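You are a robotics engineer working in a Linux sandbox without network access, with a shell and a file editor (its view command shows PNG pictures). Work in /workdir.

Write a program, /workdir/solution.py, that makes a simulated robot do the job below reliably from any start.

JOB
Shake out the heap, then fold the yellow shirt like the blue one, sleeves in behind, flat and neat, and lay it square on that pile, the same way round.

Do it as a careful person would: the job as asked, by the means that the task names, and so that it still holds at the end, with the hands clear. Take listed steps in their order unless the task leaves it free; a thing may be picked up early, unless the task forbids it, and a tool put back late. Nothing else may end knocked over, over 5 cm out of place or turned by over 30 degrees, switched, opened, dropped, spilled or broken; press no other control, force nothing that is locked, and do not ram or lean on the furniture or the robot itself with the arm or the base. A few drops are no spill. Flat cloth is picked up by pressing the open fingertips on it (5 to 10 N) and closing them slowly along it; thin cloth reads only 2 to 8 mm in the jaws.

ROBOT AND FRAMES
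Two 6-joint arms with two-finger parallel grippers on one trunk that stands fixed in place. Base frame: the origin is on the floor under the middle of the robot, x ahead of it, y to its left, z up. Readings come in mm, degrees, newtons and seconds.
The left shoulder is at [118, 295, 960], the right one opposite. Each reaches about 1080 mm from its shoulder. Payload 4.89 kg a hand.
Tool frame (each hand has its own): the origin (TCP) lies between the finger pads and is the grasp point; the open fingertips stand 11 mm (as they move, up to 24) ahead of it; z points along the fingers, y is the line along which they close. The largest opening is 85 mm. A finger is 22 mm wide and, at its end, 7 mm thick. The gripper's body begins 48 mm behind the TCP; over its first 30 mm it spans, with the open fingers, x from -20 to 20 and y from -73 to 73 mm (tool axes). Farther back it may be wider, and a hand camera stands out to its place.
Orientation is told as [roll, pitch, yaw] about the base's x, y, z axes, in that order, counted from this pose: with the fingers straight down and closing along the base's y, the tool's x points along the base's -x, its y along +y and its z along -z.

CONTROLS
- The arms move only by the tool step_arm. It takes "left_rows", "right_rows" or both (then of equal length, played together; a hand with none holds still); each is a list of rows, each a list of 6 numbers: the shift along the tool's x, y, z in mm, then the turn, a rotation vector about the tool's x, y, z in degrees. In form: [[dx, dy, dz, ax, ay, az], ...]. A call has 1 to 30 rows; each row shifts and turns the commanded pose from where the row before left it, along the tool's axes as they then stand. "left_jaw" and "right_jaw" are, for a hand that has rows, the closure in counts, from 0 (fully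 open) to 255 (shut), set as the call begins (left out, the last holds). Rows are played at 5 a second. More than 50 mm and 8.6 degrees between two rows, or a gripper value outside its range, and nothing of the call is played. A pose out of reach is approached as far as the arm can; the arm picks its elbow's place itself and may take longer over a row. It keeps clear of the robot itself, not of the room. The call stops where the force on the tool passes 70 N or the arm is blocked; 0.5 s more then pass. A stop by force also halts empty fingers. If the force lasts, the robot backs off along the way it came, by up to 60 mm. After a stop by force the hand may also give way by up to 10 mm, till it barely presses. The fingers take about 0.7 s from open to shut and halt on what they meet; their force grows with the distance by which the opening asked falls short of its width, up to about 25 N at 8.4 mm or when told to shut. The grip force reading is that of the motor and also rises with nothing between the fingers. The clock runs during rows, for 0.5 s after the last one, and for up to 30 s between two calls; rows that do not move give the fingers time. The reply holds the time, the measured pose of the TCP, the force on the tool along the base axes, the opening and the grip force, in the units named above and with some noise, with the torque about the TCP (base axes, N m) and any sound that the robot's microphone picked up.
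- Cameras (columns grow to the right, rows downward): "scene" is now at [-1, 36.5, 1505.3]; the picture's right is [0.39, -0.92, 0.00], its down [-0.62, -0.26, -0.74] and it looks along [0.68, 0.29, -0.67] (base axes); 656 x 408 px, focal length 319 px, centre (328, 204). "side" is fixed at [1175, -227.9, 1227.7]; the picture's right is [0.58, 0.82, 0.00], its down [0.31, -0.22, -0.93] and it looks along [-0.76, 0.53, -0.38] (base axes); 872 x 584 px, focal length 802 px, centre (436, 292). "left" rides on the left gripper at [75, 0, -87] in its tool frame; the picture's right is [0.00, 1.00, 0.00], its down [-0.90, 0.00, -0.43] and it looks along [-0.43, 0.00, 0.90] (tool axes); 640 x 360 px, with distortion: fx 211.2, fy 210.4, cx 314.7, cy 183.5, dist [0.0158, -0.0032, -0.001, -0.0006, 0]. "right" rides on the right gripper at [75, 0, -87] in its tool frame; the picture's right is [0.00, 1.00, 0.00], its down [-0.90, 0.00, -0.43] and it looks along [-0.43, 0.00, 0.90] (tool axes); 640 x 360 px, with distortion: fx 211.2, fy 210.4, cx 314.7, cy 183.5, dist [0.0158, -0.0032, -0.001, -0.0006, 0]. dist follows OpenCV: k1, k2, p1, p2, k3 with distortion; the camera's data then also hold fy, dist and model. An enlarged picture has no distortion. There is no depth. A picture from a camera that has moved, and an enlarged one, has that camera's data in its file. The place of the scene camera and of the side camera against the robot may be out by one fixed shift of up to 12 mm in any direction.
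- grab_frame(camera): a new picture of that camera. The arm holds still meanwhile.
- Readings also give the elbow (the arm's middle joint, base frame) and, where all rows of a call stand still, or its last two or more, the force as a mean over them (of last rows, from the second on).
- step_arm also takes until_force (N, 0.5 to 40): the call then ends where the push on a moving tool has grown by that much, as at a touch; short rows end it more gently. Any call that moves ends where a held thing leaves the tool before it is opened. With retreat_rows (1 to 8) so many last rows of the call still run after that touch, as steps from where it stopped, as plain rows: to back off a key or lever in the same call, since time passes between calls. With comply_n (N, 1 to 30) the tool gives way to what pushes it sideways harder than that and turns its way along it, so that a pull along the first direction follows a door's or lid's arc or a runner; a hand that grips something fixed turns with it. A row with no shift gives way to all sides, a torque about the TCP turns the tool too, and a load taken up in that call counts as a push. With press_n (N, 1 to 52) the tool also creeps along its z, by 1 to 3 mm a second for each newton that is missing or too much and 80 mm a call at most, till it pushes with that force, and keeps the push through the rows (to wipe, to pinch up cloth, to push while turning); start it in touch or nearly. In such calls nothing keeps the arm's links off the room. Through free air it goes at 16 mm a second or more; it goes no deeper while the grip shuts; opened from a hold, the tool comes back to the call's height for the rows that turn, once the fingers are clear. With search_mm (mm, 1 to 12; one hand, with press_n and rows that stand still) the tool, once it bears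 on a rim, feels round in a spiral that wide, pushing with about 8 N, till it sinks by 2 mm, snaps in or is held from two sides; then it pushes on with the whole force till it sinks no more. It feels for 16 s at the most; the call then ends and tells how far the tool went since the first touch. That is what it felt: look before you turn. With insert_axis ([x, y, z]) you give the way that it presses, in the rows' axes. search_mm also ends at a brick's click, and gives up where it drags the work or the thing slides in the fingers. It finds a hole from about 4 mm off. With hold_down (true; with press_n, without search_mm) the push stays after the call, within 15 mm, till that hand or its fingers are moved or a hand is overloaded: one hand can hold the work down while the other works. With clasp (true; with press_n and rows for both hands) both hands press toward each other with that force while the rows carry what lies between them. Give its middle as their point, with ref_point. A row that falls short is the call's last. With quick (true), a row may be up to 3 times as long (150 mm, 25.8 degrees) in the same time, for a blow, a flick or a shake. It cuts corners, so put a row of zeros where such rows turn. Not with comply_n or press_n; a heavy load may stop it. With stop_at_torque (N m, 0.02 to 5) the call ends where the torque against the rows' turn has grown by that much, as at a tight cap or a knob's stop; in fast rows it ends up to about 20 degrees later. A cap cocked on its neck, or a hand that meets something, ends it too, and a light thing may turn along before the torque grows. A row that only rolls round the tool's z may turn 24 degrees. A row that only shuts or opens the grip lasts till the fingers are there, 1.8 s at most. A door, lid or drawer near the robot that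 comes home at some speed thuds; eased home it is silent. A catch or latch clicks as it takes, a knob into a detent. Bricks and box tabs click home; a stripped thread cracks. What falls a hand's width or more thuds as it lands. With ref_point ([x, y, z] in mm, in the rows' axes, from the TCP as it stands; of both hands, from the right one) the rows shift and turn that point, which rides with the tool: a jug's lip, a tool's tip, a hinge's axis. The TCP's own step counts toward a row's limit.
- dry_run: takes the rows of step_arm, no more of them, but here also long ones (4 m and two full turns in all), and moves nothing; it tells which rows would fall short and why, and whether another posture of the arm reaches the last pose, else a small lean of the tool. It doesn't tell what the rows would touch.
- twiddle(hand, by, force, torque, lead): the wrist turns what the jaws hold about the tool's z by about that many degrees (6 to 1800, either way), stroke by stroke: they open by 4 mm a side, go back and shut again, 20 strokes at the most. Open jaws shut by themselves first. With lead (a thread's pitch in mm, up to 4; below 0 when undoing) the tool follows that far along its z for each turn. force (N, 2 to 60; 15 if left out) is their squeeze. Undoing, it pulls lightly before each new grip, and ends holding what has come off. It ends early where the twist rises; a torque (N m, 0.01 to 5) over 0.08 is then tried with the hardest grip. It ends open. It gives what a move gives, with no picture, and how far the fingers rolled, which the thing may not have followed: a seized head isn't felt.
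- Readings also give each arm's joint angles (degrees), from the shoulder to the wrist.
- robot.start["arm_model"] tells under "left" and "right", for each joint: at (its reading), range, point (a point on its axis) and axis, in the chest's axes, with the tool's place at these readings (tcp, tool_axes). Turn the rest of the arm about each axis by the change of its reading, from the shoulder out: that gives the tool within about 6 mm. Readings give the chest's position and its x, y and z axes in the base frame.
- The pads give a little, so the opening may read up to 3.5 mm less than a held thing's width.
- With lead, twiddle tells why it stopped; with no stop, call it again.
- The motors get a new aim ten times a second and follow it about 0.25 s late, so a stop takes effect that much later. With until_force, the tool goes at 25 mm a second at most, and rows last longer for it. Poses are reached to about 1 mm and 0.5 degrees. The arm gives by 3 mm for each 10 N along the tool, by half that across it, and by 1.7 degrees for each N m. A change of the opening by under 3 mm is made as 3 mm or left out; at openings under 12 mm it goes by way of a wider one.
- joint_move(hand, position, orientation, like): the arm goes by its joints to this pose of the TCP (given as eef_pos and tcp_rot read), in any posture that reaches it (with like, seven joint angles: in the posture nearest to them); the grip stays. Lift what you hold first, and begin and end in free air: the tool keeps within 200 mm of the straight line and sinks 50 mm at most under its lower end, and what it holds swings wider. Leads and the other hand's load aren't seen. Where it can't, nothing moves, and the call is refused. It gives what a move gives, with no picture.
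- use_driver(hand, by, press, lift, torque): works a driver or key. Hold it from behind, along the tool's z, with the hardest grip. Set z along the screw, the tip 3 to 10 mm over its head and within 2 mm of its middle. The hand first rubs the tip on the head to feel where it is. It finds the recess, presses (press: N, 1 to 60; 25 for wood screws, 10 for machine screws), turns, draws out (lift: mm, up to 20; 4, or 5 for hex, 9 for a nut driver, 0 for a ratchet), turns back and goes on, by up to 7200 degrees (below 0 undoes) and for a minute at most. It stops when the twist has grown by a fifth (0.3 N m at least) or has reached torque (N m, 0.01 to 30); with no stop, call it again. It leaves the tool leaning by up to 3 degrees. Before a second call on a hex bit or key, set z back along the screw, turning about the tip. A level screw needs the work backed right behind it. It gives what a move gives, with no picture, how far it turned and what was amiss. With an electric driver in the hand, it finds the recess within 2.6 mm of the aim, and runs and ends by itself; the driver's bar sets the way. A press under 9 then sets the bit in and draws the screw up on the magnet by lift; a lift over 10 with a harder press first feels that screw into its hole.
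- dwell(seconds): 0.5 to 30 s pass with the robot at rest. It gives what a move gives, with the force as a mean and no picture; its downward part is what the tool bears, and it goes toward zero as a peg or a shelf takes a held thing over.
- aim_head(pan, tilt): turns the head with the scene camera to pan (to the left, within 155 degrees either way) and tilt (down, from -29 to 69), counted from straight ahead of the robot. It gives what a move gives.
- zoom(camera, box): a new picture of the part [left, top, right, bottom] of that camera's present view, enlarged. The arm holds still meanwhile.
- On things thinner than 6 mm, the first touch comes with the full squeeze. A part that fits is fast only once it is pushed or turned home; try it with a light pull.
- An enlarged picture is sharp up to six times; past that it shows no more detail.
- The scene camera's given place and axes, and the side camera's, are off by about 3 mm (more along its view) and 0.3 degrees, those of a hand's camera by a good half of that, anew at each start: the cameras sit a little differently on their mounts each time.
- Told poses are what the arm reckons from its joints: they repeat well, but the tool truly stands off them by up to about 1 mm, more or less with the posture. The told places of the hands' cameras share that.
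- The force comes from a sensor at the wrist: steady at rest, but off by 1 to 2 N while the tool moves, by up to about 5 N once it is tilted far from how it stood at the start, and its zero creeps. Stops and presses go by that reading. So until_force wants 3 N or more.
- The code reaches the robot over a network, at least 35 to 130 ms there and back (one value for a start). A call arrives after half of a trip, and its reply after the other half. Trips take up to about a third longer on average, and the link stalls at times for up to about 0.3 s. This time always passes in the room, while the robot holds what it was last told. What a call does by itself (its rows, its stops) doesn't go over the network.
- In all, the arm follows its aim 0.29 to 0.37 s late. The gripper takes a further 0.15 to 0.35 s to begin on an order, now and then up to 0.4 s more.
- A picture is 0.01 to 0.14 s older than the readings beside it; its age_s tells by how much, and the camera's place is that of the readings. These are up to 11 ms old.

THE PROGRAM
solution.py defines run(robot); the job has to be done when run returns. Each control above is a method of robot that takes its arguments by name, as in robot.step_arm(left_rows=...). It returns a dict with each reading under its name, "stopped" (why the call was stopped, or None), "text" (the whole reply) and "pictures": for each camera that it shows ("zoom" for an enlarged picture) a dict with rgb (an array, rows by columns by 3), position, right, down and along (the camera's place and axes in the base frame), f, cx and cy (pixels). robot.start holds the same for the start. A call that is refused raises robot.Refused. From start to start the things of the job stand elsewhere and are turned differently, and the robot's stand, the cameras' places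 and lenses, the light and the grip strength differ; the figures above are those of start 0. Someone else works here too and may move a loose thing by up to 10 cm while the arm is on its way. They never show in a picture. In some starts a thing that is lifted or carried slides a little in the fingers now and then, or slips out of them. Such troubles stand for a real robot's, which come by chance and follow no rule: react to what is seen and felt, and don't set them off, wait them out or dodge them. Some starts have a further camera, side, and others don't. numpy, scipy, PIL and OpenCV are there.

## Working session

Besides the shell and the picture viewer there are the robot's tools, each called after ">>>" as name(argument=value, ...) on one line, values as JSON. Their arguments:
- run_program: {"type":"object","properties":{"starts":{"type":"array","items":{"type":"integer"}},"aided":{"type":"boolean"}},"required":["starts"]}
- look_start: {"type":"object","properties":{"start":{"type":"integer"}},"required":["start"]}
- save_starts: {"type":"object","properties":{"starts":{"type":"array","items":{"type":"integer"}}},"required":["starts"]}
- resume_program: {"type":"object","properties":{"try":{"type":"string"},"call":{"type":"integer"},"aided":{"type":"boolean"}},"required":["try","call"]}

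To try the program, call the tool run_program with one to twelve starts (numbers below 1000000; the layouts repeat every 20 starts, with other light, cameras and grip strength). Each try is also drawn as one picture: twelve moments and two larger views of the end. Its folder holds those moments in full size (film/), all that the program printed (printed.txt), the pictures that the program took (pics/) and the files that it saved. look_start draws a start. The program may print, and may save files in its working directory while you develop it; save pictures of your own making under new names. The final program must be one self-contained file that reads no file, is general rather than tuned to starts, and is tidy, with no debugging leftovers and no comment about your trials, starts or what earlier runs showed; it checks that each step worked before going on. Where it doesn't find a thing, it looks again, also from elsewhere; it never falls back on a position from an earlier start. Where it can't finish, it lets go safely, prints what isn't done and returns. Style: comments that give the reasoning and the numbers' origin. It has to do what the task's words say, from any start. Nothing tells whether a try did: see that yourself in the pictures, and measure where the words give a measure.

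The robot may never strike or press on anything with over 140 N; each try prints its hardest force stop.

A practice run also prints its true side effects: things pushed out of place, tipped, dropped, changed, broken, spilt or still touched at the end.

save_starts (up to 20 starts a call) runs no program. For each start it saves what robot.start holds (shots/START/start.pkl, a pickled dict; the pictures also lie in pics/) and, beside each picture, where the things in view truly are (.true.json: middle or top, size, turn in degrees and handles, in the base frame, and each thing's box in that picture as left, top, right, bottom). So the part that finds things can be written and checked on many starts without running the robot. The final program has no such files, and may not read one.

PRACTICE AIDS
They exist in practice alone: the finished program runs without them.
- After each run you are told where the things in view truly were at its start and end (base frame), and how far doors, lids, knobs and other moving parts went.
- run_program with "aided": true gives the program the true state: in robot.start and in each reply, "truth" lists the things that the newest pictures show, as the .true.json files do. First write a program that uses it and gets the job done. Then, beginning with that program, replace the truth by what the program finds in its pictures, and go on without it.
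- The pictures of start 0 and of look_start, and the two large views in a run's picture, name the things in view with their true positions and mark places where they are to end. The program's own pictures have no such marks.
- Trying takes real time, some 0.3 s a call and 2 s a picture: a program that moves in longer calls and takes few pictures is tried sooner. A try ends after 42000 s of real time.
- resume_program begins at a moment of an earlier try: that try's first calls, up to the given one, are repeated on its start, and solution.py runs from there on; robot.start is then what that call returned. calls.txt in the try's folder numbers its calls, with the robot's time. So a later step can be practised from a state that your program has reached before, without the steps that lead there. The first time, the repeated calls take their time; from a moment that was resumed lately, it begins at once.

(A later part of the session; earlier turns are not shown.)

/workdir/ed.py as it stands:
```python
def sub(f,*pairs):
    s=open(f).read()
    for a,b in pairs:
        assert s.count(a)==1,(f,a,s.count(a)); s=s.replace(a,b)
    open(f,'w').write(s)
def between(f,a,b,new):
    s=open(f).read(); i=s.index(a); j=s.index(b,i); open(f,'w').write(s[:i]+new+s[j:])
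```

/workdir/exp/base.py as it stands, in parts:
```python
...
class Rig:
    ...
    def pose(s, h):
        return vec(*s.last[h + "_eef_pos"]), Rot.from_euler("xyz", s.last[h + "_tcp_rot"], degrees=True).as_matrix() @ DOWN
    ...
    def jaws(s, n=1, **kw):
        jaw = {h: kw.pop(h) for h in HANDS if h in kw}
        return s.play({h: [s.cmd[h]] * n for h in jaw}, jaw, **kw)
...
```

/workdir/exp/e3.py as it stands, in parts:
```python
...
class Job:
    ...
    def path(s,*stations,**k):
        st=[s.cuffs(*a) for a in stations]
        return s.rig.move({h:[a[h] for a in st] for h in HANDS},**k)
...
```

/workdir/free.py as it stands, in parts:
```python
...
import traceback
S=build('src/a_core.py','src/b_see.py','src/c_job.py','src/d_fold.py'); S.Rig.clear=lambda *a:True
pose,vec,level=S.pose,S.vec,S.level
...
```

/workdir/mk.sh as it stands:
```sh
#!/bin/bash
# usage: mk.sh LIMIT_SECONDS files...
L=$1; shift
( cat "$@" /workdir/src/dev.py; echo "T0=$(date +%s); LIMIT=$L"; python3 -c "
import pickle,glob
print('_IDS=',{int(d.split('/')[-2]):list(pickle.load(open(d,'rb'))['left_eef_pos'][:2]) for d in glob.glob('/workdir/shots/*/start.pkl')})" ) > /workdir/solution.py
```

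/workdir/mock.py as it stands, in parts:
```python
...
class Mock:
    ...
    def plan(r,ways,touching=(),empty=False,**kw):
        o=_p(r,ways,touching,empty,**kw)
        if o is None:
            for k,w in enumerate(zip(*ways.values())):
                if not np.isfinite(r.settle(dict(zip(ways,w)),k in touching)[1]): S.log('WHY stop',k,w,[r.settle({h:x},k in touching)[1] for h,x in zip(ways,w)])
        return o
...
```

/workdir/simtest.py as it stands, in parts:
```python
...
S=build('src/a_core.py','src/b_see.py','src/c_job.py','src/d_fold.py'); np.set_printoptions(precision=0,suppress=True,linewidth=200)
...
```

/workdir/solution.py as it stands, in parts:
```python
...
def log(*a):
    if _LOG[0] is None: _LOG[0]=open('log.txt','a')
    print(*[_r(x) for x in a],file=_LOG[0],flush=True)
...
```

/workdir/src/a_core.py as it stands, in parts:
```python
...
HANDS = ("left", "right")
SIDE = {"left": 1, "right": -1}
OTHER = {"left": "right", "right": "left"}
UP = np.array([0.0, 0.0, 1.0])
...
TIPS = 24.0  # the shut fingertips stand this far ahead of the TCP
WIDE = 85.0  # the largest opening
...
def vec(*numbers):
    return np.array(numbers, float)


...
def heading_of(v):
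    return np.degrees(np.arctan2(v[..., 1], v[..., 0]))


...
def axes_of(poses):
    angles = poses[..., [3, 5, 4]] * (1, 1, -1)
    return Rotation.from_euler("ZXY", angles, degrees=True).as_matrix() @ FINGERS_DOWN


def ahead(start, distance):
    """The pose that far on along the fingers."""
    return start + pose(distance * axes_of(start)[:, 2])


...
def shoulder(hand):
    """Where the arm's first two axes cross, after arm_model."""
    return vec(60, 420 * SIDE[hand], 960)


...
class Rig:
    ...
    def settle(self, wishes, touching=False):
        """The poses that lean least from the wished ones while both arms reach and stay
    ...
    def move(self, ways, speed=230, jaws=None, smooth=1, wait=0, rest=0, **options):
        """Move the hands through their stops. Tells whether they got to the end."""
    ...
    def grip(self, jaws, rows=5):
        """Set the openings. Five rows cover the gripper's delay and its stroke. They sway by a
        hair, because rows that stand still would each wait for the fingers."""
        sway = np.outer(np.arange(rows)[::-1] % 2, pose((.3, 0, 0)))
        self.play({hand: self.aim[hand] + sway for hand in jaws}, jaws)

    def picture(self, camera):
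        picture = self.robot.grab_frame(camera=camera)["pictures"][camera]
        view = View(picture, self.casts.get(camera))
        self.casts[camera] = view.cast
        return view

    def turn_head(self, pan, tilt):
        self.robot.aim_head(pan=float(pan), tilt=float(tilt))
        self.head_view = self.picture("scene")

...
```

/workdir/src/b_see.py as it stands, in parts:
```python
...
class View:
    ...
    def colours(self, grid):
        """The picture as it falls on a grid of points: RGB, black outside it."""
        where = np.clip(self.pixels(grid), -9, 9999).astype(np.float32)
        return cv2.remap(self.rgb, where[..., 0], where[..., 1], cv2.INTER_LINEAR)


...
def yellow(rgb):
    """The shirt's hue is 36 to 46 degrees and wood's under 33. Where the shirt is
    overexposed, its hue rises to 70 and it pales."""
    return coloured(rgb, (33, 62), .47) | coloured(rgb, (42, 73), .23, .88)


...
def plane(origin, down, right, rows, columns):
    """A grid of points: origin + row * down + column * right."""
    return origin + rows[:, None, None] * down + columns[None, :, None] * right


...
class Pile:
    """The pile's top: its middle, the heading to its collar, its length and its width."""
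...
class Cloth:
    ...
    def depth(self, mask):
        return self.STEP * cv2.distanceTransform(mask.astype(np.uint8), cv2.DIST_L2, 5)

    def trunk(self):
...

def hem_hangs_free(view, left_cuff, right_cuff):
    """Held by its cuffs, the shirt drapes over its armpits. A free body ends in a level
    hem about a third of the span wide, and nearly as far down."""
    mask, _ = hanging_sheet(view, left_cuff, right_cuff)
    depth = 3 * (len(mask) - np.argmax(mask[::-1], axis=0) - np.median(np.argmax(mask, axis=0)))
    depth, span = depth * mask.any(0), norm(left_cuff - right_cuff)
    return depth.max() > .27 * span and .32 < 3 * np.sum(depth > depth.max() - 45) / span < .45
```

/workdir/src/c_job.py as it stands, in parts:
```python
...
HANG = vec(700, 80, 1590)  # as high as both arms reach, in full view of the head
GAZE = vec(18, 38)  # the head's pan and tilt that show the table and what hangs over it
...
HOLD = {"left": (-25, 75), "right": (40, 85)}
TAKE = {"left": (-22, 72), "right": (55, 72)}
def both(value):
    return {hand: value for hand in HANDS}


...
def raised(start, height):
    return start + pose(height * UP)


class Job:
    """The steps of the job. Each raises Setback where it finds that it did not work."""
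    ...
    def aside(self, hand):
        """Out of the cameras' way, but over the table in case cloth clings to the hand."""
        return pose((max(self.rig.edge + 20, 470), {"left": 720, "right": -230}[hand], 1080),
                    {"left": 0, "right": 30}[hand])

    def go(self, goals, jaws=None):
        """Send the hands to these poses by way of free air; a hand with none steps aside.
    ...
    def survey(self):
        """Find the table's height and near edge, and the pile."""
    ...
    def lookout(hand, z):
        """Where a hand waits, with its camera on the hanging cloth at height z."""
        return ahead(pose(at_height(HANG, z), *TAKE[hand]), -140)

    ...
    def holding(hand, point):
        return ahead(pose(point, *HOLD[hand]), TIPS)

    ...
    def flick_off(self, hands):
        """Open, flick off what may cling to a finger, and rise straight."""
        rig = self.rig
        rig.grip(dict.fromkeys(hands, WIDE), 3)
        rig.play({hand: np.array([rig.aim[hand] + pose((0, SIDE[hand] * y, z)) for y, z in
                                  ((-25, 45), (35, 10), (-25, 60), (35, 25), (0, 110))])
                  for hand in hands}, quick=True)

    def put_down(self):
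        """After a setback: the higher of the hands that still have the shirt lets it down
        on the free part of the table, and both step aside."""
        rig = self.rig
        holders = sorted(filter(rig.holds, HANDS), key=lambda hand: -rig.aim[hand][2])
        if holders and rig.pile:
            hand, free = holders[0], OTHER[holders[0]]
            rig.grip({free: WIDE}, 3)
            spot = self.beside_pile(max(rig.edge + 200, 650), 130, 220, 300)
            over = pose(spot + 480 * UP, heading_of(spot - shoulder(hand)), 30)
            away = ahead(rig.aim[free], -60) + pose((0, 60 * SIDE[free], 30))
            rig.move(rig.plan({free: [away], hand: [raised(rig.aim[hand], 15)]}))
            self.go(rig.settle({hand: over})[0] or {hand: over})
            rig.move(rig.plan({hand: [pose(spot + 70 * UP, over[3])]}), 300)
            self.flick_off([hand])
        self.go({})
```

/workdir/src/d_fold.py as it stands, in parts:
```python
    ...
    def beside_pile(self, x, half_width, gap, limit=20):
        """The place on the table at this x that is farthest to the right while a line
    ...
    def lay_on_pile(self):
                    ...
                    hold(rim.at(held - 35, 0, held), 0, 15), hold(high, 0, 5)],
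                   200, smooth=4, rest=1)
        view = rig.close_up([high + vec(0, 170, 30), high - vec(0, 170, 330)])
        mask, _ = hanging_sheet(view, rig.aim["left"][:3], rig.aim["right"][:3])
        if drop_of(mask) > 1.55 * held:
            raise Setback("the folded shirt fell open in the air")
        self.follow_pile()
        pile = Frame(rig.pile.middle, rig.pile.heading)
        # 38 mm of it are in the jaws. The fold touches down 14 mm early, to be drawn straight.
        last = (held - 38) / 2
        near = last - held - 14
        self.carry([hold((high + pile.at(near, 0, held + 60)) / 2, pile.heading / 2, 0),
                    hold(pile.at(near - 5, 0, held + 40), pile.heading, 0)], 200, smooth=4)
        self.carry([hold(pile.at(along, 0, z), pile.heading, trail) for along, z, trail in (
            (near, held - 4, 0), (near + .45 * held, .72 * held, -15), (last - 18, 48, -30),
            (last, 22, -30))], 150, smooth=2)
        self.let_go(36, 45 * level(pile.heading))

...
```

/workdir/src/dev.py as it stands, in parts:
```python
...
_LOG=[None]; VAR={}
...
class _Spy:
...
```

View /workdir/runs/021_start214/film.png

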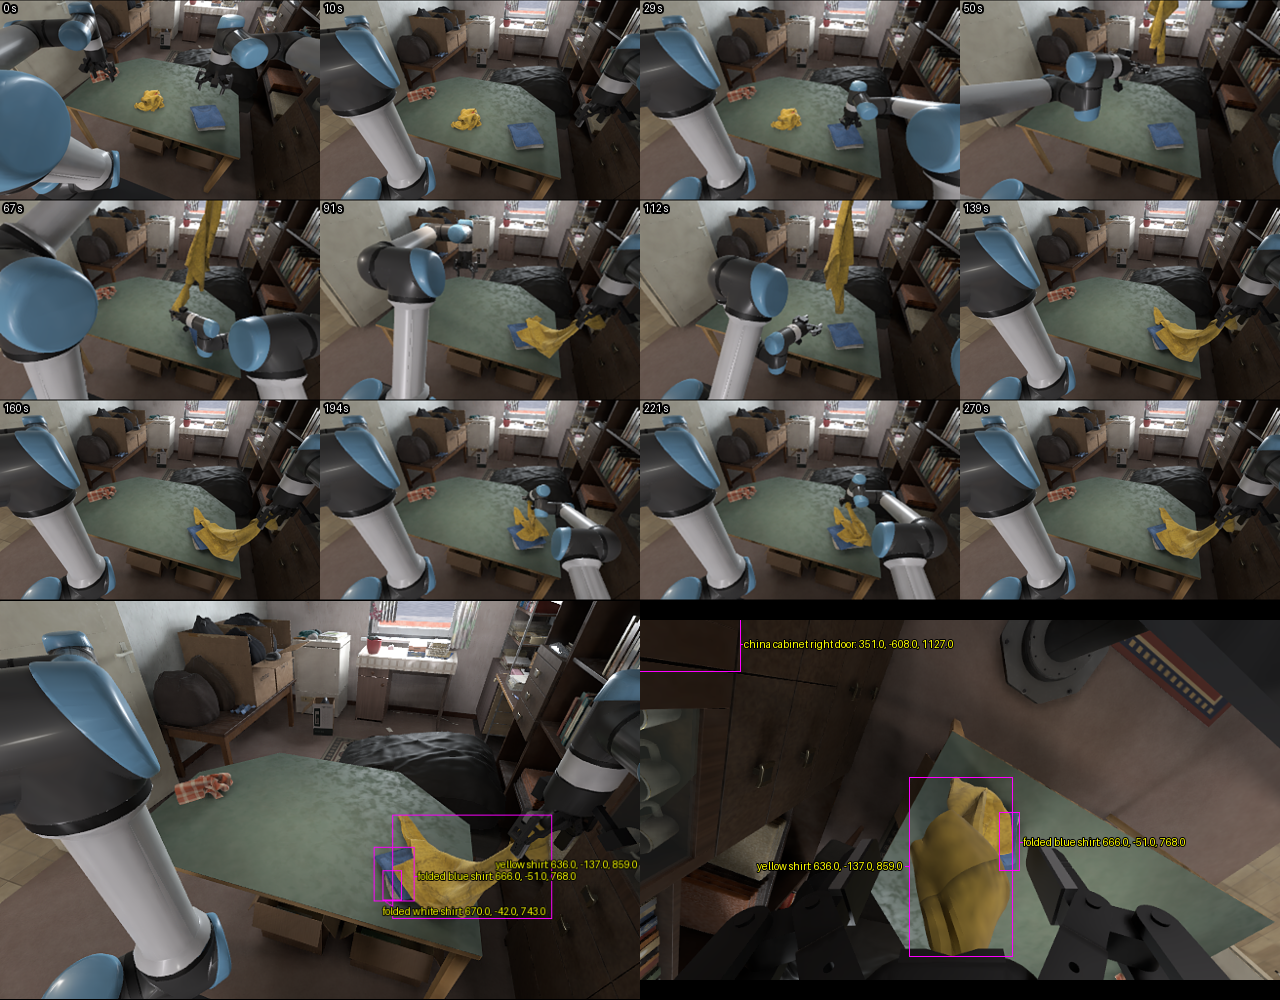

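```bash
cd /workdir; cp -r src exp/src_021; cat > /tmp/e1.py <<'EOF'
from ed import *
sub('src/d_fold.py',("""        # 38 mm of it are in the jaws. The fold touches down 14 mm early, to be drawn straight.
        last = (held - 38) / 2""","""        # 30 mm of it are in the jaws. The fold touches down 14 mm early, to be drawn straight.
        last = (held - 30) / 2"""))
sub('src/b_see.py',("""        return self.STEP * cv2.distanceTransform(mask.astype(np.uint8), cv2.DIST_L2, 5)
""","""        cells = cv2.distanceTransform(mask.astype(np.uint8), cv2.DIST_L2, 5)
        return self.STEP * np.minimum(cells, len(mask))
"""),
('''def hem_hangs_free(''','''def cloth_at_palm(view, hand):
    """Whether a hand's own camera shows cloth in the last 18 mm before its palm."""
    _, across, along = axes_of(hand).T
    grid = plane(hand[:3], along, across, np.arange(-70., -52), np.arange(-15., 16))
    return yellow(view.colours(grid)).mean() > .25


def hem_hangs_free('''))
s=open('src/c_job.py').read()
i=s.index("    def put_down(self):")
s=s[:i]+'''    # ---- after a setback

    def let_down(self):
        """The higher of the hands that still have the shirt lets it down on the free part of
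        the table, and both step aside."""
        rig = self.rig
        holders = sorted(filter(rig.holds, HANDS), key=lambda hand: -rig.aim[hand][2])
        if holders and rig.pile:
            hand, free = holders[0], OTHER[holders[0]]
            rig.grip({free: WIDE}, 3)
            spot = self.beside_pile(max(rig.edge + 200, 650), 130, 220, 300)
            over = pose(spot + 480 * UP, heading_of(spot - shoulder(hand)), 30)
            away = ahead(rig.aim[free], -60) + pose((0, 60 * SIDE[free], 30))
            rig.move(rig.plan({free: [away], hand: [raised(rig.aim[hand], 15)]}))
            self.go(rig.settle({hand: over})[0] or {hand: over})
            rig.move(rig.plan({hand: [pose(spot + 70 * UP, over[3])]}), 300)
            self.flick_off([hand])
        self.go({}, both(WIDE))

    def pluck(self, hand):
        """Cloth that has caught in an open gripper hangs from its palm, 48 mm behind the TCP.
        The other hand takes it just below, and this one draws back."""
        rig, free = self.rig, OTHER[hand]
        top = ahead(self.holding(hand, HANG), 48)
        grasp = ahead(pose(HANG - 150 * UP, *TAKE[free]), TIPS + 4)
        rig.move(rig.plan({hand: [(rig.aim[hand] + top) / 2, top],
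                           free: [rig.aim[free], self.lookout(free, 1300)]}), 400, smooth=7)
        rig.move(rig.plan({free: [ahead(grasp, -90), grasp]}))
        rig.grip({free: 0}, 6)
        rig.move(rig.plan({hand: [ahead(rig.aim[hand], -220)]}), 25, until_force=30)

    def put_down(self):
        """Get the shirt out of both hands and onto the table."""
        rig = self.rig
        self.let_down()
        for hand in HANDS * 2:
            if rig.pile and cloth_at_palm(rig.picture(hand), rig.aim[hand]):
                self.pluck(hand)
                self.let_down()

'''
open('src/c_job.py','w').write(s)
EOF
python3 /tmp/e1.py; tail -5 src/c_job.py; head -3 src/d_fold.py; cat mock.py | head -80; cat reach.py | head -80; head -60 runs/021_start214/log.txt | grep -v "^#" | cut -c1-200; grep -n "^#[0-9] \|^#[12][0-9] " runs/021_start214/log.txt | cut -c1-250
```

```text
        for hand in HANDS * 2:
            if rig.pile and cloth_at_palm(rig.picture(hand), rig.aim[hand]):
                self.pluck(hand)
                self.let_down()

    # ---- pinching and letting go

    @staticmethod
"""Kinematic stand-in with flat synthetic pictures: finds code errors and reach problems."""
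import pickle, json, sys, time, traceback, inspect, io, numpy as np, cv2
from scipy.spatial.transform import Rotation as Rot
DOWN=np.diag([-1.,1,-1]); H=('left','right')
EDGE={k:v+5 for k,v in {0:515,1:465,2:465,3:515,4:515,5:415,6:465,7:515,8:415,9:515,10:465,11:365,12:415,13:465,14:465,15:465,16:465,17:415,18:465,19:465}.items()}
lv=lambda h:np.array([np.cos(np.radians(h)),np.sin(np.radians(h)),0])
HALF=[(0,130),(230,157),(440,200),(445,150),(350,125),(385,57),(370,0)]
def sym(half): return half+[(a,-t) for a,t in half[::-1]]
class Mock:
    class Refused(Exception): pass
    def __init__(s,i,front=True):
        s.i=i; s.front=front; s.start=pickle.load(open(f'/workdir/shots/{i}/start.pkl','rb')); s.T={}
        for c in('scene','side','right','left'):
            try: s.T.update({t['name']:t for t in json.load(open(f'/workdir/shots/{i}/pics/000_{c}.true.json'))['things']})
            except FileNotFoundError: pass
        s.T.setdefault('folded blue shirt',dict(name='folded blue shirt',centre=[810,-73,768],yaw=-78))
        s.r=dict(s.start); s.p={h:(np.array(s.r[h+'_eef_pos']),Rot.from_euler('xyz',s.r[h+'_tcp_rot'],degrees=True).as_matrix()@DOWN) for h in H}
        s.head=(18,38); s.hangs=0; s.shape=None; s.wrapped=2; s.cpu=0
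    def step_arm(s,**k):
        s.r=dict(s.r,stopped=None,pictures={}); q=3 if k.get('quick') else 1
        assert not(k.get('quick') and 'press_n' in k)
        assert len({len(k[h+'_rows']) for h in H if h+'_rows' in k})==1
        for h in H:
            rows=k.get(h+'_rows')
            if rows is None: assert h+'_jaw' not in k; continue
            n=len(rows); assert 1<=n<=30; p,R=s.p[h]
            for j,r in enumerate(rows):
                assert np.linalg.norm(r[:3])<=50*q and np.linalg.norm(r[3:])<=8.6*q,r
                p=p+R@r[:3]; R=R@Rot.from_rotvec(r[3:],degrees=True).as_matrix()
                top=781 if np.linalg.norm((p-s.T['folded blue shirt']['centre'])[:2])<95 else 730
                if 'until_force' in k and (p+24*R[:,2])[2]-11*abs(R[2,0])<top+2 and p[0]+11>EDGE[s.i]: s.r['stopped']='touch'; n=j; break
            s.p[h]=(p,R); s.r[h+'_eef_pos']=p.round(1).tolist(); s.r[h+'_tcp_rot']=Rot.from_matrix(R@DOWN).as_euler('xyz',degrees=True).round(1).tolist()
            if h+'_jaw' in k: assert 0<=k[h+'_jaw']<=255; s.r[h+'_gripper_width']=max(4,85*(1-k[h+'_jaw']/255))
        s.r['clock']=round(s.r['clock']+n*.2+.65+(3 if 'press_n' in k else 0),1)
        return s.r
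    def cam(s,c):
        if c=='scene':
            a=lv(s.head[0])*np.cos(np.radians(s.head[1]))-[0,0,np.sin(np.radians(s.head[1]))]; r=lv(s.head[0]-90)
            return dict(position=np.array([0,30,1505.]),right=r,down=np.cross(a,r),along=a,f=s.start['pictures']['scene']['f'],cx=328,cy=204),(408,656)
        p,R=s.p[c]; return dict(position=p+R@[75,0,-87],right=R[:,1],down=R@[-.902,0,-.431],along=R@[-.431,0,.902],f=211.2,cx=314.7,cy=183.5),(360,640)
    def render(s,c,size,name):
        t0=time.process_time(); im=np.zeros((*size,3),np.uint8); im[:]=(85,65,55)
        def poly(P,col):
            Q=(np.array(P,float)-c['position'])@np.array([c['right'],c['down'],c['along']]).T; out=[]
            for a,b in zip(Q,np.roll(Q,-1,0)):
                if a[2]>20: out.append(a)
                if (a[2]>20)!=(b[2]>20): out.append(a+(b-a)*(20-a[2])/(b[2]-a[2]))
            if out: o=np.array(out); cv2.fillPoly(im,[np.int32(16*(o[:,:2]/o[:,2:]*c['f']+[c['cx'],c['cy']]))],col,cv2.LINE_8,4)
        E=EDGE[s.i]; poly([(E,-300,730),(E+810,-300,730),(E+810,940,730),(E,940,730)],(80,85,68))
        b=s.T['folded blue shirt']; m=np.array([*b['centre'][:2],781]); poly([m+129*lv(b['yaw']+45+90*k) for k in range(4)],(60,85,130))
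        poly([m+60*lv(b['yaw']+90)+14*lv(60*k) for k in range(6)],(45,65,100))
        fr={}; f=sys._getframe()
        while f: fr.setdefault(f.f_code.co_name,f); f=f.f_back
        job=next((v for f in fr.values() for v in f.f_locals.values() if type(v).__name__.startswith('Job')),None)
        Y=(200,150,40); tip={h:s.p[h][0]+24*s.p[h][1][:,2] for h in H}; mid=(tip['left']+tip['right'])/2; cuffs=[[0,0,0]]*4
        if 'take_lowest' in fr:
            L=(350,690)[min(fr['take_cuffs'].f_locals['_'],1)]; v=lv(np.degrees(np.arctan2(*(np.array([700,80])-c['position'][:2])[::-1]))+90)
            poly([np.array([700,80,1590-z])+t*v for z,t in((0,22),(L,22),(L,-22),(0,-22))],Y)
        elif 'shake_out' in fr:
            s.wrapped-=1; poly([mid+[0,t,-z] for z,t in sym([(60,200),(120,160),(280 if s.wrapped<0 else 200,128)])],Y)
        elif job is not None and job.hem and 'lift_heap' not in fr:
            if 'look_down' not in fr and mid[2]>1200:
                poly([mid+[0,t,-a] for a,t in sym(HALF)],Y)
                if s.front: poly([mid+[0,t,-a] for a,t in((230,35),(230,-35),(310,0))],(200,200,190)); s.front=False
            else:
                hem,hd=job.hem; W=lambda a,t:np.array([*hem[:2],732])-a*lv(hd)+t*lv(hd+90)
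                if s.shape: s.shape(poly,W,job,fr)
                else: poly([W(a,t) for a,t in sym(HALF)],Y)
                cuffs=[W(440,175).tolist(),W(440,-175).tolist()]
        else: poly([np.array([*s.T['yellow shirt']['centre'][:2],765])+90*lv(30*k) for k in range(12)],Y)
        s.cpu+=time.process_time()-t0
        return dict(pictures={name:dict(c,rgb=im)},truth=[dict(name='yellow shirt',own_corners=cuffs),b])
    def grab_frame(s,camera): return s.render(*s.cam(camera),camera)
    def zoom(s,camera,box):
        c,size=s.cam(camera); assert 0<=box[0]<box[2]<=size[1] and 0<=box[1]<box[3]<=size[0],box
        k=min(size[1]/(box[2]-box[0]),size[0]/(box[3]-box[1])); c.update(f=c['f']*k,cx=size[1]/2+(c['cx']-(box[0]+box[2])/2)*k,cy=size[0]/2+(c['cy']-(box[1]+box[3])/2)*k)
        return s.render(c,size,'zoom')
    def aim_head(s,pan,tilt): s.head=(pan,tilt); return s.r
    def dwell(s,seconds): return s.r
if __name__=='__main__':
"""whole program, kinematics only; cloth states replayed from a recorded own-sim run. reach.py rec | reach.py [k=v,..] [layouts]"""
from simtest import *
import mock,re
J=[0]
def caller():
    f=sys._getframe(); o=[]
    while f: o.append(f.f_code.co_name); f=f.f_back
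    return next((n for n in o if n in('hang_by_hem','find_fold_line','fold_second_side','tuck_in','fold_in_half','bring_to_edge','clamp','inspect')),None),'look_down' in o,J[0].hem is not None and J[0].hem.heading>140
def frame(f): return np.array([lv(f.heading),lv(f.heading+90),(0,0,1)])
def rec():
    S.VAR["slant"]=16; m=Sim(3,c=16,mut=.35); j=ready(S,m); hem=S.vec(672,359,730); m.c.flat(hem[:2],183,1); m.dwell(.2); j.hem=S.Frame(hem,0); D={}; J[0]=j; pic=j.rig.picture; cu=j.rig.close_up
    def spy(c): D[caller()]=(m.c.X[:,:3]-j.hem.origin)@frame(j.hem).T; return pic(c)
    def spy2(p):
        if sys._getframe(1).f_code.co_name=='hang_by_hem': D['hang']=m.c.X[:,:3].copy()
        return cu(p)
    j.rig.picture=spy; j.rig.close_up=spy2; j.fold_and_stack(); pickle.dump(D,open('/tmp/replay.pkl','wb')); print(list(D))
class Replay(Sim):
    def step_arm(s,**k): r=Mock.step_arm(s,**k); s.q=dict(s.p); s.w={h:r[h+'_gripper_width'] for h in H}; return r
    def render(s,*a): return Sim.render(s,*a) if s.late else Mock.render(s,*a)
def hook(j,m,i):
    if not S.V('drop',0): return
    import copy; play=j.rig.play
    def spy(*a,**k):
        o=play(*a,**k); m2=Mock(i); m2.p=dict(m.p); m2.r=copy.deepcopy({a:b for a,b in m.r.items() if a!='pictures'}); j2=copy.copy(j); j2.rig=r=copy.copy(j.rig); del r.play; r.robot=m2; r.aim=dict(r.aim); r.jaws=dict(r.jaws)
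        if S.V('drop',0) in H: r.jaws[S.V('drop',0)]=1
        try: j2.put_down()
        except Exception as e: print(i,'DROP',[x.name for x in traceback.extract_stack() if x.filename=='solution.py'][-3:],repr(e)[:40],[f.line[:28] for f in traceback.extract_tb(e.__traceback__)][1:2],*[re.sub(r'\.\d+','',l)[:150] for l in open(f'/tmp/mock{i}.txt').read().split('\n') if l.startswith('WHY')][-1:],flush=True)
        return o
    j.rig.play=spy
def go(i):
    D=pickle.load(open('/tmp/replay.pkl','rb')); S.VAR.update(VAR); m=Replay(i,c=16); m.late=False; S._LOG[0]=open(f'/tmp/mock{i}.txt','w'); j=S.Job(S._Spy(m)); pic=j.rig.picture; cu=j.rig.close_up; n=[S.V('up',1)<0]; J[0]=j; rs=np.random.RandomState(i+100*S.V('seed',0)); t=time.process_time()
    def spy(c):
        k=caller()
        if k[0]: m.late=True; f=j.hem.moved(*rs.uniform(-1,1,3)*(12,12,4)*S.V('noise',1)*k[1]*(1-.7*k[2])); m.c.X[:,:3]=D[k]@frame(f)+f.origin
        return pic(c)
    def spy2(p):
        if sys._getframe(1).f_code.co_name=='lay_on_pile': m.c.X[:,0]+=3000
        if sys._getframe(1).f_code.co_name=='hang_by_hem':
            m.c.X[:,:3]=D['hang']
            if n[0]: n[0]=False; m.c.X[:,:2]=(1400,440)-m.c.X[:,:2]
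        return cu(p)
    j.rig.picture=spy; j.rig.close_up=spy2; j.tauten=lambda a,b,span,c:span+11; hook(j,m,i); S.fault_on_pile=lambda *a:None
    try: j.survey(); span=j.take_cuffs(0); j.shake_out(span); j.lay_by_cuffs(span); j.fold_and_stack(); print(i,'ok',m.r['clock'],'cpu',round(time.process_time()-t-m.cpu,1),flush=True)
    except Exception as e:
        print(i,repr(e),[f.name+':%d'%f.lineno for f in traceback.extract_tb(e.__traceback__)][2:],*[re.sub(r'\.\d+','',l)[:200] for l in open(f'/tmp/mock{i}.txt').read().split('\n') if l.startswith('WHY')][-1:],flush=True)
if __name__=='__main__':
    if sys.argv[1:]==['rec']: rec()
    else: VAR=eval('dict(%s)'%','.join(a for a in sys.argv[1:] if '=' in a)); pmap(go,[int(a) for a in sys.argv[1:] if '=' not in a] or range(20))
VAR {'redo': 1}
edge 470.0 469.96
glance [[-0.2, 0.3, 0.0], -0.36, -0.75]
glance [[-0.0, 0.0, 0.0], 0.0, -0.03]
Traceback (most recent call last):
  File "solution.py", line 1591, in run
2:#1 attempt>survey>go step 3 {'quick': True} t=1.4 real=3 | l [499, 720, 1104] [0, 0, 0] F[0.0, -0.5, -0.4] w85.1 | r [500, -230, 1104] [0, 0, 30] F[0.2, 0.0, 0.6] w85.1 
3:#2 attempt>survey>turn_head aim_  {'pan': 18.0, 'tilt': 38.0} t=2.5 real=6 
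4:#3 attempt>survey>turn_head grab  {'camera': 'scene'} t=None real=7 
5:#4 attempt>survey>go step 4 {'quick': True} t=5.0 real=13 | l [571, 261, 1194] [0, 0, 0] F[-0.2, 0.1, -0.1] w85.1 | r [500, -230, 1104] [0, 0, 30] F[-0.6, -0.3, -0.1] w85.1 
6:#5 attempt>survey grab  {'camera': 'left'} t=None real=15 
7:#6 attempt>survey>overview>go step 4 {'quick': True} t=7.6 real=20 | l [501, 719, 1104] [0, 0, 0] F[-0.3, 0.2, 0.1] w85.1 | r [500, -230, 1104] [0, 0, 30] F[0.1, -0.1, -0.1] w85.1 
8:#7 attempt>survey>overview grab  {'camera': 'scene'} t=None real=22 
9:#8 attempt>survey>overview>go step 1 {'quick': True} t=9.5 real=27 | l [499, 720, 1103] [0, 0, 0] F[-0.2, -0.1, -0.1] w85.1 | r [500, -230, 1104] [0, 0, 30] F[0.0, -0.2, -0.2] w85.1 
10:#9 attempt>survey>overview grab  {'camera': 'scene'} t=None real=28 
11:#10 attempt>survey>feel_height>go step 3 {'quick': True, 'left_jaw': 255} t=11.7 real=35 | l [550, 600, 804] [0, 0, 20] F[0.1, 0.2, 0.2] w0.0 | r [500, -230, 1104] [0, 0, 30] F[0.2, -0.1, -0.1] w85.1 
12:#11 attempt>survey>feel_height step 28 {'until_force': 3} t=14.7 real=47 | l [549, 600, 754] [0, 0, 20] F[-0.2, 0.0, 0.9] w0.0 STOP stopped in row 12 (left hand): the force on the tool changed by as much as was asked; the commanded pose now l
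13:#12 attempt>survey>feel_edge>go step 6 {'quick': True, 'left_jaw': 255} t=16.6 real=56 | l [436, 120, 775] [0, 0, 0] F[0.5, 0.0, -0.1] w0.0 | r [500, -230, 1104] [0, 0, 30] F[-0.2, 0.0, -0.2] w85.1 
14:#13 attempt>survey>feel_edge step 7 {'until_force': 4} t=18.7 real=65 | l [435, 120, 740] [0, 0, 0] F[0.1, 0.2, 0.1] w0.0 
15:#14 attempt>survey>feel_edge step 21 {'until_force': 3} t=21.9 real=76 | l [459, 120, 739] [0, 0, 0] F[-1.1, -0.3, -0.3] w0.0 STOP stopped in row 12 (left hand): the force on the tool changed by as much as was asked; the commanded pose now l
16:#15 attempt>survey>feel_edge step 1 {} t=23.0 real=80 | l [444, 120, 769] [0, 0, 0] F[-0.2, -0.3, -0.3] w0.0 
18:#16 attempt>survey>find_pile>look_down>go step 6 {'quick': True, 'right_jaw': 0} t=25.8 real=92 | l [491, 719, 1106] [0, 0, 0] F[-0.1, -0.4, 0.1] w0.0 | r [729, -26, 1012] [0, 10, 20] F[-0.3, 0.5, -0.6] w85.1 
19:#17 attempt>survey>find_pile>look_down grab  {'camera': 'right'} t=None real=93 
20:#18 attempt>survey>find_pile>glance_at_pile zoom  {'camera': 'scene'} t=None real=95 
21:#19 attempt>survey>feel_height>go step 2 {'quick': True, 'right_jaw': 255} t=29.0 real=108 | l [490, 720, 1104] [0, 0, 0] F[-0.2, -0.4, 0.1] w0.0 | r [675, -46, 829] [0, 0, 31] F[0.1, 0.2, 0.4] w0.0 
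22:#20 attempt>survey>feel_height step 28 {'until_force': 3} t=31.1 real=121 | r [675, -46, 802] [0, 0, 31] F[-1.4, 0.0, 0.9] w0.0 STOP stopped in row 8 (right hand): the force on the tool changed by as much as was asked; the commanded pose now l
23:#21 attempt>survey>find_pile>look_down>go step 2 {'quick': True, 'right_jaw': 0} t=33.1 real=132 | l [490, 720, 1104] [0, 0, 0] F[0.1, -0.3, -0.3] w0.0 | r [731, -26, 1021] [0, 9, 20] F[-0.7, 0.3, -0.8] w85.1 
24:#22 attempt>survey>find_pile>look_down grab  {'camera': 'right'} t=None real=133 
25:#23 attempt>survey>find_pile>glance_at_pile zoom  {'camera': 'scene'} t=None real=134 
26:#24 attempt>follow_pile>glance_at_pile zoom  {'camera': 'scene'} t=None real=136 
28:#25 attempt>take_cuffs>lift_heap>spot_on_heap>overview>go step 3 {'quick': True} t=35.6 real=144 | l [491, 720, 1104] [0, 0, 0] F[-0.2, -0.2, -0.2] w0.0 | r [489, -231, 1104] [0, 0, 30] F[-0.1, 0.0, -0.1] w85.1 
29:#26 attempt>take_cuffs>lift_heap>spot_on_heap>overview grab  {'camera': 'scene'} t=None real=146 
30:#27 attempt>take_cuffs>lift_heap>spot_on_heap>look_down>go step 4 {'quick': True, 'left_jaw': 0} t=37.3 real=151 | l [744, 325, 1037] [0, 10, -20] F[0.1, -0.3, 0.3] w85.1 | r [490, -231, 1104] [0, 0, 30] F[0.1, -0.1, 0.1] w85.1 
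31:#28 attempt>take_cuffs>lift_heap>spot_on_heap>look_down grab  {'camera': 'left'} t=None real=153 
32:#29 attempt>take_cuffs>lift_heap>go step 6 {'quick': True, 'right_jaw': 129} t=40.4 real=161 | l [491, 720, 1104] [0, 0, 0] F[0.0, -0.5, -0.1] w85.1 | r [661, 329, 849] [0, -24, 51] F[0.2, -0.5, 0.8] w42.6 
```

```bash
cd /workdir; export OMP_NUM_THREADS=1; ./mk.sh 17500 src/a_core.py src/b_see.py src/c_job.py src/d_fold.py; cat > /tmp/pl.py <<'EOF'
import sys; sys.path.insert(0,'/workdir')
from simtest import *
for i in (14,0,11,5):
  for hand in H:
    m=Mock(i); S._LOG[0]=open('/tmp/pl.txt','w'); j=S.Job(S._Spy(m)); j.survey(); j.go({},S.both(85)); print('---',file=S._LOG[0])
    try:
        j.pluck(hand); j.let_down(); print(i,hand,'ok')
    except Exception as e: print(i,hand,repr(e),[f.line[:70] for f in traceback.extract_tb(e.__traceback__)][1:3])
    if i==14: S._LOG[0].flush(); print(open('/tmp/pl.txt').read().split('---')[1])
EOF
python3 /tmp/pl.py 2>&1 | cut -c1-220
```

```text
14 left ok

#25 pluck step 17 {'quick': True} t=26.9 real=0 | l [742, 60, 1578] [0, -75, -25] F[0.0, 0.0, 0.0] w85.0 | r [611, -48, 1351] [0, -72, 55] F[0.0, 0.0, 0.0] w85.0 
#26 pluck step 5 {} t=28.5 real=0 | r [702, 83, 1439] [0, -72, 55] F[0.0, 0.0, 0.0] w85.0 
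#27 pluck>grip step 6 {'right_jaw': 255} t=30.3 real=0 | r [702, 83, 1439] [0, -72, 55] F[0.0, 0.0, 0.0] w4 
#28 pluck step 30 {'until_force': 30} t=36.9 real=0 | l [614, 120, 1616] [0, -75, -25] F[0.0, 0.0, 0.0] w85.0 
#29 pluck step 15 {'until_force': 30} t=40.5 real=0 | l [549, 150, 1634] [0, -75, -25] F[0.0, 0.0, 0.0] w85.0 
#30 let_down>grip step 3 {'left_jaw': 0} t=41.8 real=0 | l [549, 150, 1634] [0, -75, -25] F[0.0, 0.0, 0.0] w85.0 
#31 let_down step 3 {} t=43.0 real=0 | l [496, 235, 1678] [0, -81, -25] F[0.0, 0.0, 0.0] w85.0 | r [702, 83, 1454] [0, -72, 55] F[0.0, 0.0, 0.0] w4 
WHY reach left 0 17 [516.3, 254.0, 1638.9, -23.5, 76.2, 0.0] 665.25
WHY reach left 0 23 [516.3, 255.4, 1637.2, -23.5, 76.0, 0.0] 664.6
WHY reach left 7 23 [515.9, 261.6, 1629.8, -23.1, 75.0, 0.0] 661.88
WHY reach left 0 17 [516.3, 254.0, 1638.9, -23.5, 76.2, 0.0] 665.25
WHY reach left 0 17 [516.3, 254.0, 1639.0, -23.5, 75.5, 0.0] 668.73
WHY reach left 0 17 [516.3, 253.9, 1639.0, -23.5, 71.3, 0.0] 689.94
#32 let_down>go step 8 {'quick': True} t=45.2 real=1 | l [492, 720, 1104] [0, 0, 0] F[0.0, 0.0, 0.0] w85.0 | r [661, 308, 1228] [0, -42, 50] F[0.0, 0.0, 0.0] w4 
#33 let_down step 7 {'quick': True} t=47.2 real=1 | r [667, 314, 823] [0, -18, 50] F[0.0, 0.0, 0.0] w4 
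#34 let_down>flick_off>grip step 3 {'right_jaw': 0} t=48.5 real=1 | r [667, 314, 823] [0, -18, 50] F[0.0, 0.0, 0.0] w85.0 
#35 let_down>flick_off step 5 {'quick': True} t=50.1 real=1 | r [667, 314, 933] [0, -18, 50] F[0.0, 0.0, 0.0] w85.0 
#36 let_down>go step 5 {'quick': True, 'left_jaw': 0, 'right_jaw': 0} t=51.8 real=1 | l [492, 720, 1104] [0, 0, 0] F[0.0, 0.0, 0.0] w85.0 | r [491, -230, 1104] [0, 0, 30] F[0.0, 0.0, 0.0] w85.0 

14 right Setback('the arms found no clear way') ['rig.move(rig.plan({hand: [ahead(rig.aim[hand], -220)]}), 25, until_for', 'raise Setback("the arms found no clear way")']

#25 pluck step 19 {'quick': True} t=27.3 real=0 | l [555, 138, 1351] [0, -72, -22] F[0.0, 0.0, 0.0] w85.0 | r [737, 111, 1581] [180, -83, -140] F[0.0, 0.0, 0.0] w85.0 
#26 pluck step 5 {} t=28.9 real=0 | l [704, 78, 1439] [0, -72, -22] F[0.0, 0.0, 0.0] w85.0 
#27 pluck>grip step 6 {'left_jaw': 255} t=30.7 real=0 | l [704, 78, 1439] [0, -72, -22] F[0.0, 0.0, 0.0] w4 
WHY gap -7.7 [724.7, 70.0, 1431.3, -22.0, 72.0, 0.0] [721.5, 98.0, 1578.4, 40.0, 97.0, 0.0]
WHY gap -7.7 [724.7, 70.0, 1431.3, -22.0, 72.0, 0.0] [721.5, 98.0, 1578.4, 40.0, 97.0, 0.0]
WHY gap -7.7 [724.7, 70.0, 1431.3, -22.0, 72.0, 0.0] [721.5, 98.0, 1578.4, 40.0, 97.0, 0.0]

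0 left ok
0 right Setback('the arms found no clear way') ['rig.move(rig.plan({hand: [ahead(rig.aim[hand], -220)]}), 25, until_for', 'raise Setback("the arms found no clear way")']
11 left ok
11 right Setback('the arms found no clear way') ['rig.move(rig.plan({hand: [ahead(rig.aim[hand], -220)]}), 25, until_for', 'raise Setback("the arms found no clear way")']
5 left ok
5 right Setback('the arms found no clear way') ['rig.move(rig.plan({hand: [ahead(rig.aim[hand], -220)]}), 25, until_for', 'raise Setback("the arms found no clear way")']
```

```bash
cd /workdir; export OMP_NUM_THREADS=1; cat > /tmp/e2.py <<'EOF'
from ed import *
between('src/c_job.py','''        top = ahead(self.holding(hand, HANG), 48)''','''    def put_down(self):''','''        top = ahead(pose(HANG - 220 * UP, HOLD[hand][0], 50), TIPS + 48)
        grasp = ahead(pose(HANG - 400 * UP, *TAKE[free]), TIPS + 4)
        rig.move(rig.plan({hand: [raised(rig.aim[hand], 150), top],
                           free: [rig.aim[free], self.lookout(free, 1100)]}), 400, smooth=7)
        rig.move(rig.plan({free: [ahead(grasp, -90), grasp]}))
        rig.grip({free: 0}, 6)
        rig.move(rig.plan({hand: [self.holding(hand, HANG)]}), 40, until_force=30)

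''')
EOF
cat ed.py; python3 /tmp/e2.py; grep -n -A22 "def pluck" src/c_job.py; ./mk.sh 17500 src/a_core.py src/b_see.py src/c_job.py src/d_fold.py; python3 /tmp/pl.py 2>&1 | cut -c1-220
```

```text
def sub(f,*pairs):
    s=open(f).read()
    for a,b in pairs:
        assert s.count(a)==1,(f,a,s.count(a)); s=s.replace(a,b)
    open(f,'w').write(s)
def between(f,a,b,new):
    s=open(f).read(); i=s.index(a); j=s.index(b,i); open(f,'w').write(s[:i]+new+s[j:])
381:    def pluck(self, hand):
382-        """Cloth that has caught in an open gripper hangs from its palm, 48 mm behind the TCP.
383-        The other hand takes it just below, and this one draws back."""
384-        rig, free = self.rig, OTHER[hand]
385-        top = ahead(pose(HANG - 220 * UP, HOLD[hand][0], 50), TIPS + 48)
386-        grasp = ahead(pose(HANG - 400 * UP, *TAKE[free]), TIPS + 4)
387-        rig.move(rig.plan({hand: [raised(rig.aim[hand], 150), top],
388-                           free: [rig.aim[free], self.lookout(free, 1100)]}), 400, smooth=7)
389-        rig.move(rig.plan({free: [ahead(grasp, -90), grasp]}))
390-        rig.grip({free: 0}, 6)
391-        rig.move(rig.plan({hand: [self.holding(hand, HANG)]}), 40, until_force=30)
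392-
393-    def put_down(self):
394-        """Get the shirt out of both hands and onto the table."""
395-        rig = self.rig
396-        self.let_down()
397-        for hand in HANDS * 2:
398-            if rig.pile and cloth_at_palm(rig.picture(hand), rig.aim[hand]):
399-                self.pluck(hand)
400-                self.let_down()
401-
14 left ok

#25 pluck step 17 {'quick': True} t=26.9 real=0 | l [733, 64, 1339] [0, -50, -25] F[0.0, 0.0, 0.0] w85.0 | r [611, -48, 1151] [0, -72, 55] F[0.0, 0.0, 0.0] w85.0 
#26 pluck step 5 {} t=28.5 real=0 | r [702, 83, 1189] [0, -72, 55] F[0.0, 0.0, 0.0] w85.0 
#27 pluck>grip step 6 {'right_jaw': 255} t=30.3 real=0 | r [702, 83, 1189] [0, -72, 55] F[0.0, 0.0, 0.0] w4 
#28 pluck step 30 {'until_force': 30} t=36.9 real=0 | l [703, 79, 1567] [0, -73, -25] F[0.0, 0.0, 0.0] w85.0 
#29 pluck step 3 {'until_force': 30} t=38.1 real=0 | l [700, 80, 1590] [0, -75, -25] F[0.0, 0.0, 0.0] w85.0 
#30 let_down>grip step 3 {'left_jaw': 0} t=39.4 real=0 | l [700, 80, 1590] [0, -75, -25] F[0.0, 0.0, 0.0] w85.0 
#31 let_down step 3 {} t=40.6 real=0 | l [648, 164, 1636] [0, -75, -25] F[0.0, 0.0, 0.0] w85.0 | r [702, 83, 1204] [0, -72, 55] F[0.0, 0.0, 0.0] w4 
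#32 let_down>go step 7 {'quick': True} t=42.6 real=0 | l [492, 720, 1104] [0, 0, 0] F[0.0, 0.0, 0.0] w85.0 | r [661, 308, 1228] [0, -42, 50] F[0.0, 0.0, 0.0] w4 
#33 let_down step 7 {'quick': True} t=44.6 real=0 | r [667, 314, 823] [0, -18, 50] F[0.0, 0.0, 0.0] w4 
#34 let_down>flick_off>grip step 3 {'right_jaw': 0} t=45.9 real=0 | r [667, 314, 823] [0, -18, 50] F[0.0, 0.0, 0.0] w85.0 
#35 let_down>flick_off step 5 {'quick': True} t=47.5 real=0 | r [667, 314, 933] [0, -18, 50] F[0.0, 0.0, 0.0] w85.0 
#36 let_down>go step 5 {'quick': True, 'left_jaw': 0, 'right_jaw': 0} t=49.1 real=0 | l [492, 720, 1104] [0, 0, 0] F[0.0, 0.0, 0.0] w85.0 | r [491, -230, 1104] [0, 0, 30] F[0.0, 0.0, 0.0] w85.0 

14 right ok

#25 pluck step 16 {'quick': True} t=26.7 real=0 | l [555, 138, 1151] [0, -72, -22] F[0.0, 0.0, 0.0] w85.0 | r [728, 104, 1339] [0, -50, 40] F[0.0, 0.0, 0.0] w85.0 
#26 pluck step 5 {} t=28.3 real=0 | l [704, 78, 1189] [0, -72, -22] F[0.0, 0.0, 0.0] w85.0 
#27 pluck>grip step 6 {'left_jaw': 255} t=30.1 real=0 | l [704, 78, 1189] [0, -72, -22] F[0.0, 0.0, 0.0] w4 
#28 pluck step 30 {'until_force': 30} t=36.8 real=0 | r [703, 82, 1561] [0, -81, 40] F[0.0, 0.0, 0.0] w85.0 
#29 pluck step 4 {'until_force': 30} t=38.2 real=0 | r [700, 80, 1590] [0, -85, 40] F[0.0, 0.0, 0.0] w85.0 
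#30 let_down>grip step 3 {'right_jaw': 0} t=39.5 real=0 | r [700, 80, 1590] [0, -85, 40] F[0.0, 0.0, 0.0] w85.0 
#31 let_down step 3 {} t=40.8 real=0 | l [704, 78, 1204] [0, -72, -22] F[0.0, 0.0, 0.0] w4 | r [654, -18, 1625] [0, -85, 40] F[0.0, 0.0, 0.0] w85.0 
#32 let_down>go step 5 {'quick': True} t=42.4 real=0 | l [659, 322, 1231] [0, -30, -9] F[0.0, 0.0, 0.0] w4 | r [491, -230, 1104] [0, 0, 30] F[0.0, 0.0, 0.0] w85.0 
#33 let_down step 7 {'quick': True} t=44.4 real=0 | l [671, 320, 824] [0, 0, -9] F[0.0, 0.0, 0.0] w4 
#34 let_down>flick_off>grip step 3 {'left_jaw': 0} t=45.6 real=0 | l [671, 320, 824] [0, 0, -9] F[0.0, 0.0, 0.0] w85.0 
#35 let_down>flick_off step 5 {'quick': True} t=47.2 real=0 | l [671, 320, 934] [0, 0, -9] F[0.0, 0.0, 0.0] w85.0 
#36 let_down>go step 4 {'quick': True, 'left_jaw': 0, 'right_jaw': 0} t=48.6 real=0 | l [492, 720, 1104] [0, 0, 0] F[0.0, 0.0, 0.0] w85.0 | r [491, -230, 1104] [0, 0, 30] F[0.0, 0.0, 0.0] w85.0 

0 left ok
0 right ok
11 left ok
11 right ok
5 left ok
5 right ok
```

```bash
cd /workdir; sed -n 50,58p runs/021_start214/calls.txt | cut -c1-160; grep -n "HD\|PX" fin.py | head -3 | cut -c1-600; cat > exp/snag.py <<'EOF'
def run(robot):
    job = Job(robot); rig = job.rig
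    rig.table, rig.edge = 730., 470.
    rig.casts = {k: np.ones(3, np.float32) for k in ("left", "right", "scene")}
    rig.pile = Pile(vec(666, -51, 781), 0., 184., 183.)
    rig.turn_head(*GAZE)
    pl = job.pluck
    def pluck(hand):
        log("PLUCK", hand)
        g = rig.grip
        def grip(*a):
            rig.picture("scene"); rig.picture(OTHER[hand]); g(*a)
        rig.grip = grip
        pl(hand); del rig.grip
        rig.picture("scene"); rig.picture(hand)
    job.pluck = pluck
    job.put_down()
    rig.picture("scene")
EOF
./mk.sh 17500 src/a_core.py src/b_see.py src/c_job.py src/d_fold.py exp/snag.py; python3 -c "import ast;ast.parse(open('solution.py').read())"
```

```text
50 82.2 s step_arm
51 84.9 s step_arm
52 87.6 s step_arm
53 90.5 s step_arm
54 90.6 s grab_frame
55 93.1 s step_arm
56 93.1 s zoom
57 95.0 s step_arm
58 95.1 s grab_frame
3:HD=[10,-7,16,21,7,14,-11,20,9,12,14,-14,20,-4,27,-6,7,-7,-32,-2]
4:PX=[(675,-61),(657,-83),(760,-40),(700,-51),(710,-138),(692,-93),(758,-88),(708,-86),(584,-126),(810,-73),(670,-32),(539,-173),(661,-80),(754,-59),(675,-44),(737,-71),(734,-69),(619,-99),(760,-34),(686,-91)]
10:        a=top(f[-1],300,320,790,HD[i],PX[i]) if f else np.zeros((320,320,3),np.uint8); r=int(92*320/300); cv2.rectangle(a,(160-r,160-r),(160+r,160+r),(255,255,255),1)
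```

>>> resume_program(try="021_start214", call=54)

```text
start 214: the program ran to its end; ended at 130 s after 24 calls; force stops 0; side effects: none; picture: runs/022_start214/film.png
truly, at the start (base frame, mm): yellow shirt middle [694.0, 342.0, 754.0], its own corners (two of the hem, then the upper outer ends) [[681.0, 246.0, 735.0], [606.0, 428.0, 733.0], [670.0, 385.0, 738.0], [749.0, 348.0, 733.0]], the middle of its top edge [628.0, 318.0, 731.0], 20% lying open; folded blue shirt middle [675.0, -44.0, 768.0], turned -63.0 degrees; folded white shirt middle [670.0, -42.0, 743.0], turned -66.0 degrees
truly, at the end (base frame, mm): yellow shirt middle [640.0, 307.0, 759.0], its own corners (two of the hem, then the upper outer ends) [[665.0, 220.0, 735.0], [680.0, 264.0, 738.0], [660.0, 291.0, 820.0], [645.0, 342.0, 731.0]], the middle of its top edge [549.0, 368.0, 744.0], 16% lying open; china cabinet right door middle [351.0, -608.0, 1127.0], turned to 0.0 degrees (shut 0.0, open 100.0); folded blue shirt middle [675.0, -44.0, 768.0], turned -63.0 degrees; folded white shirt middle [670.0, -42.0, 743.0], turned -66.0 degrees
truly, parts that move: china cabinet right door turns from 0 (shut) to 100 (open) degrees: 0 at the start, 0 to 0 on the way, 0 at the end
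```

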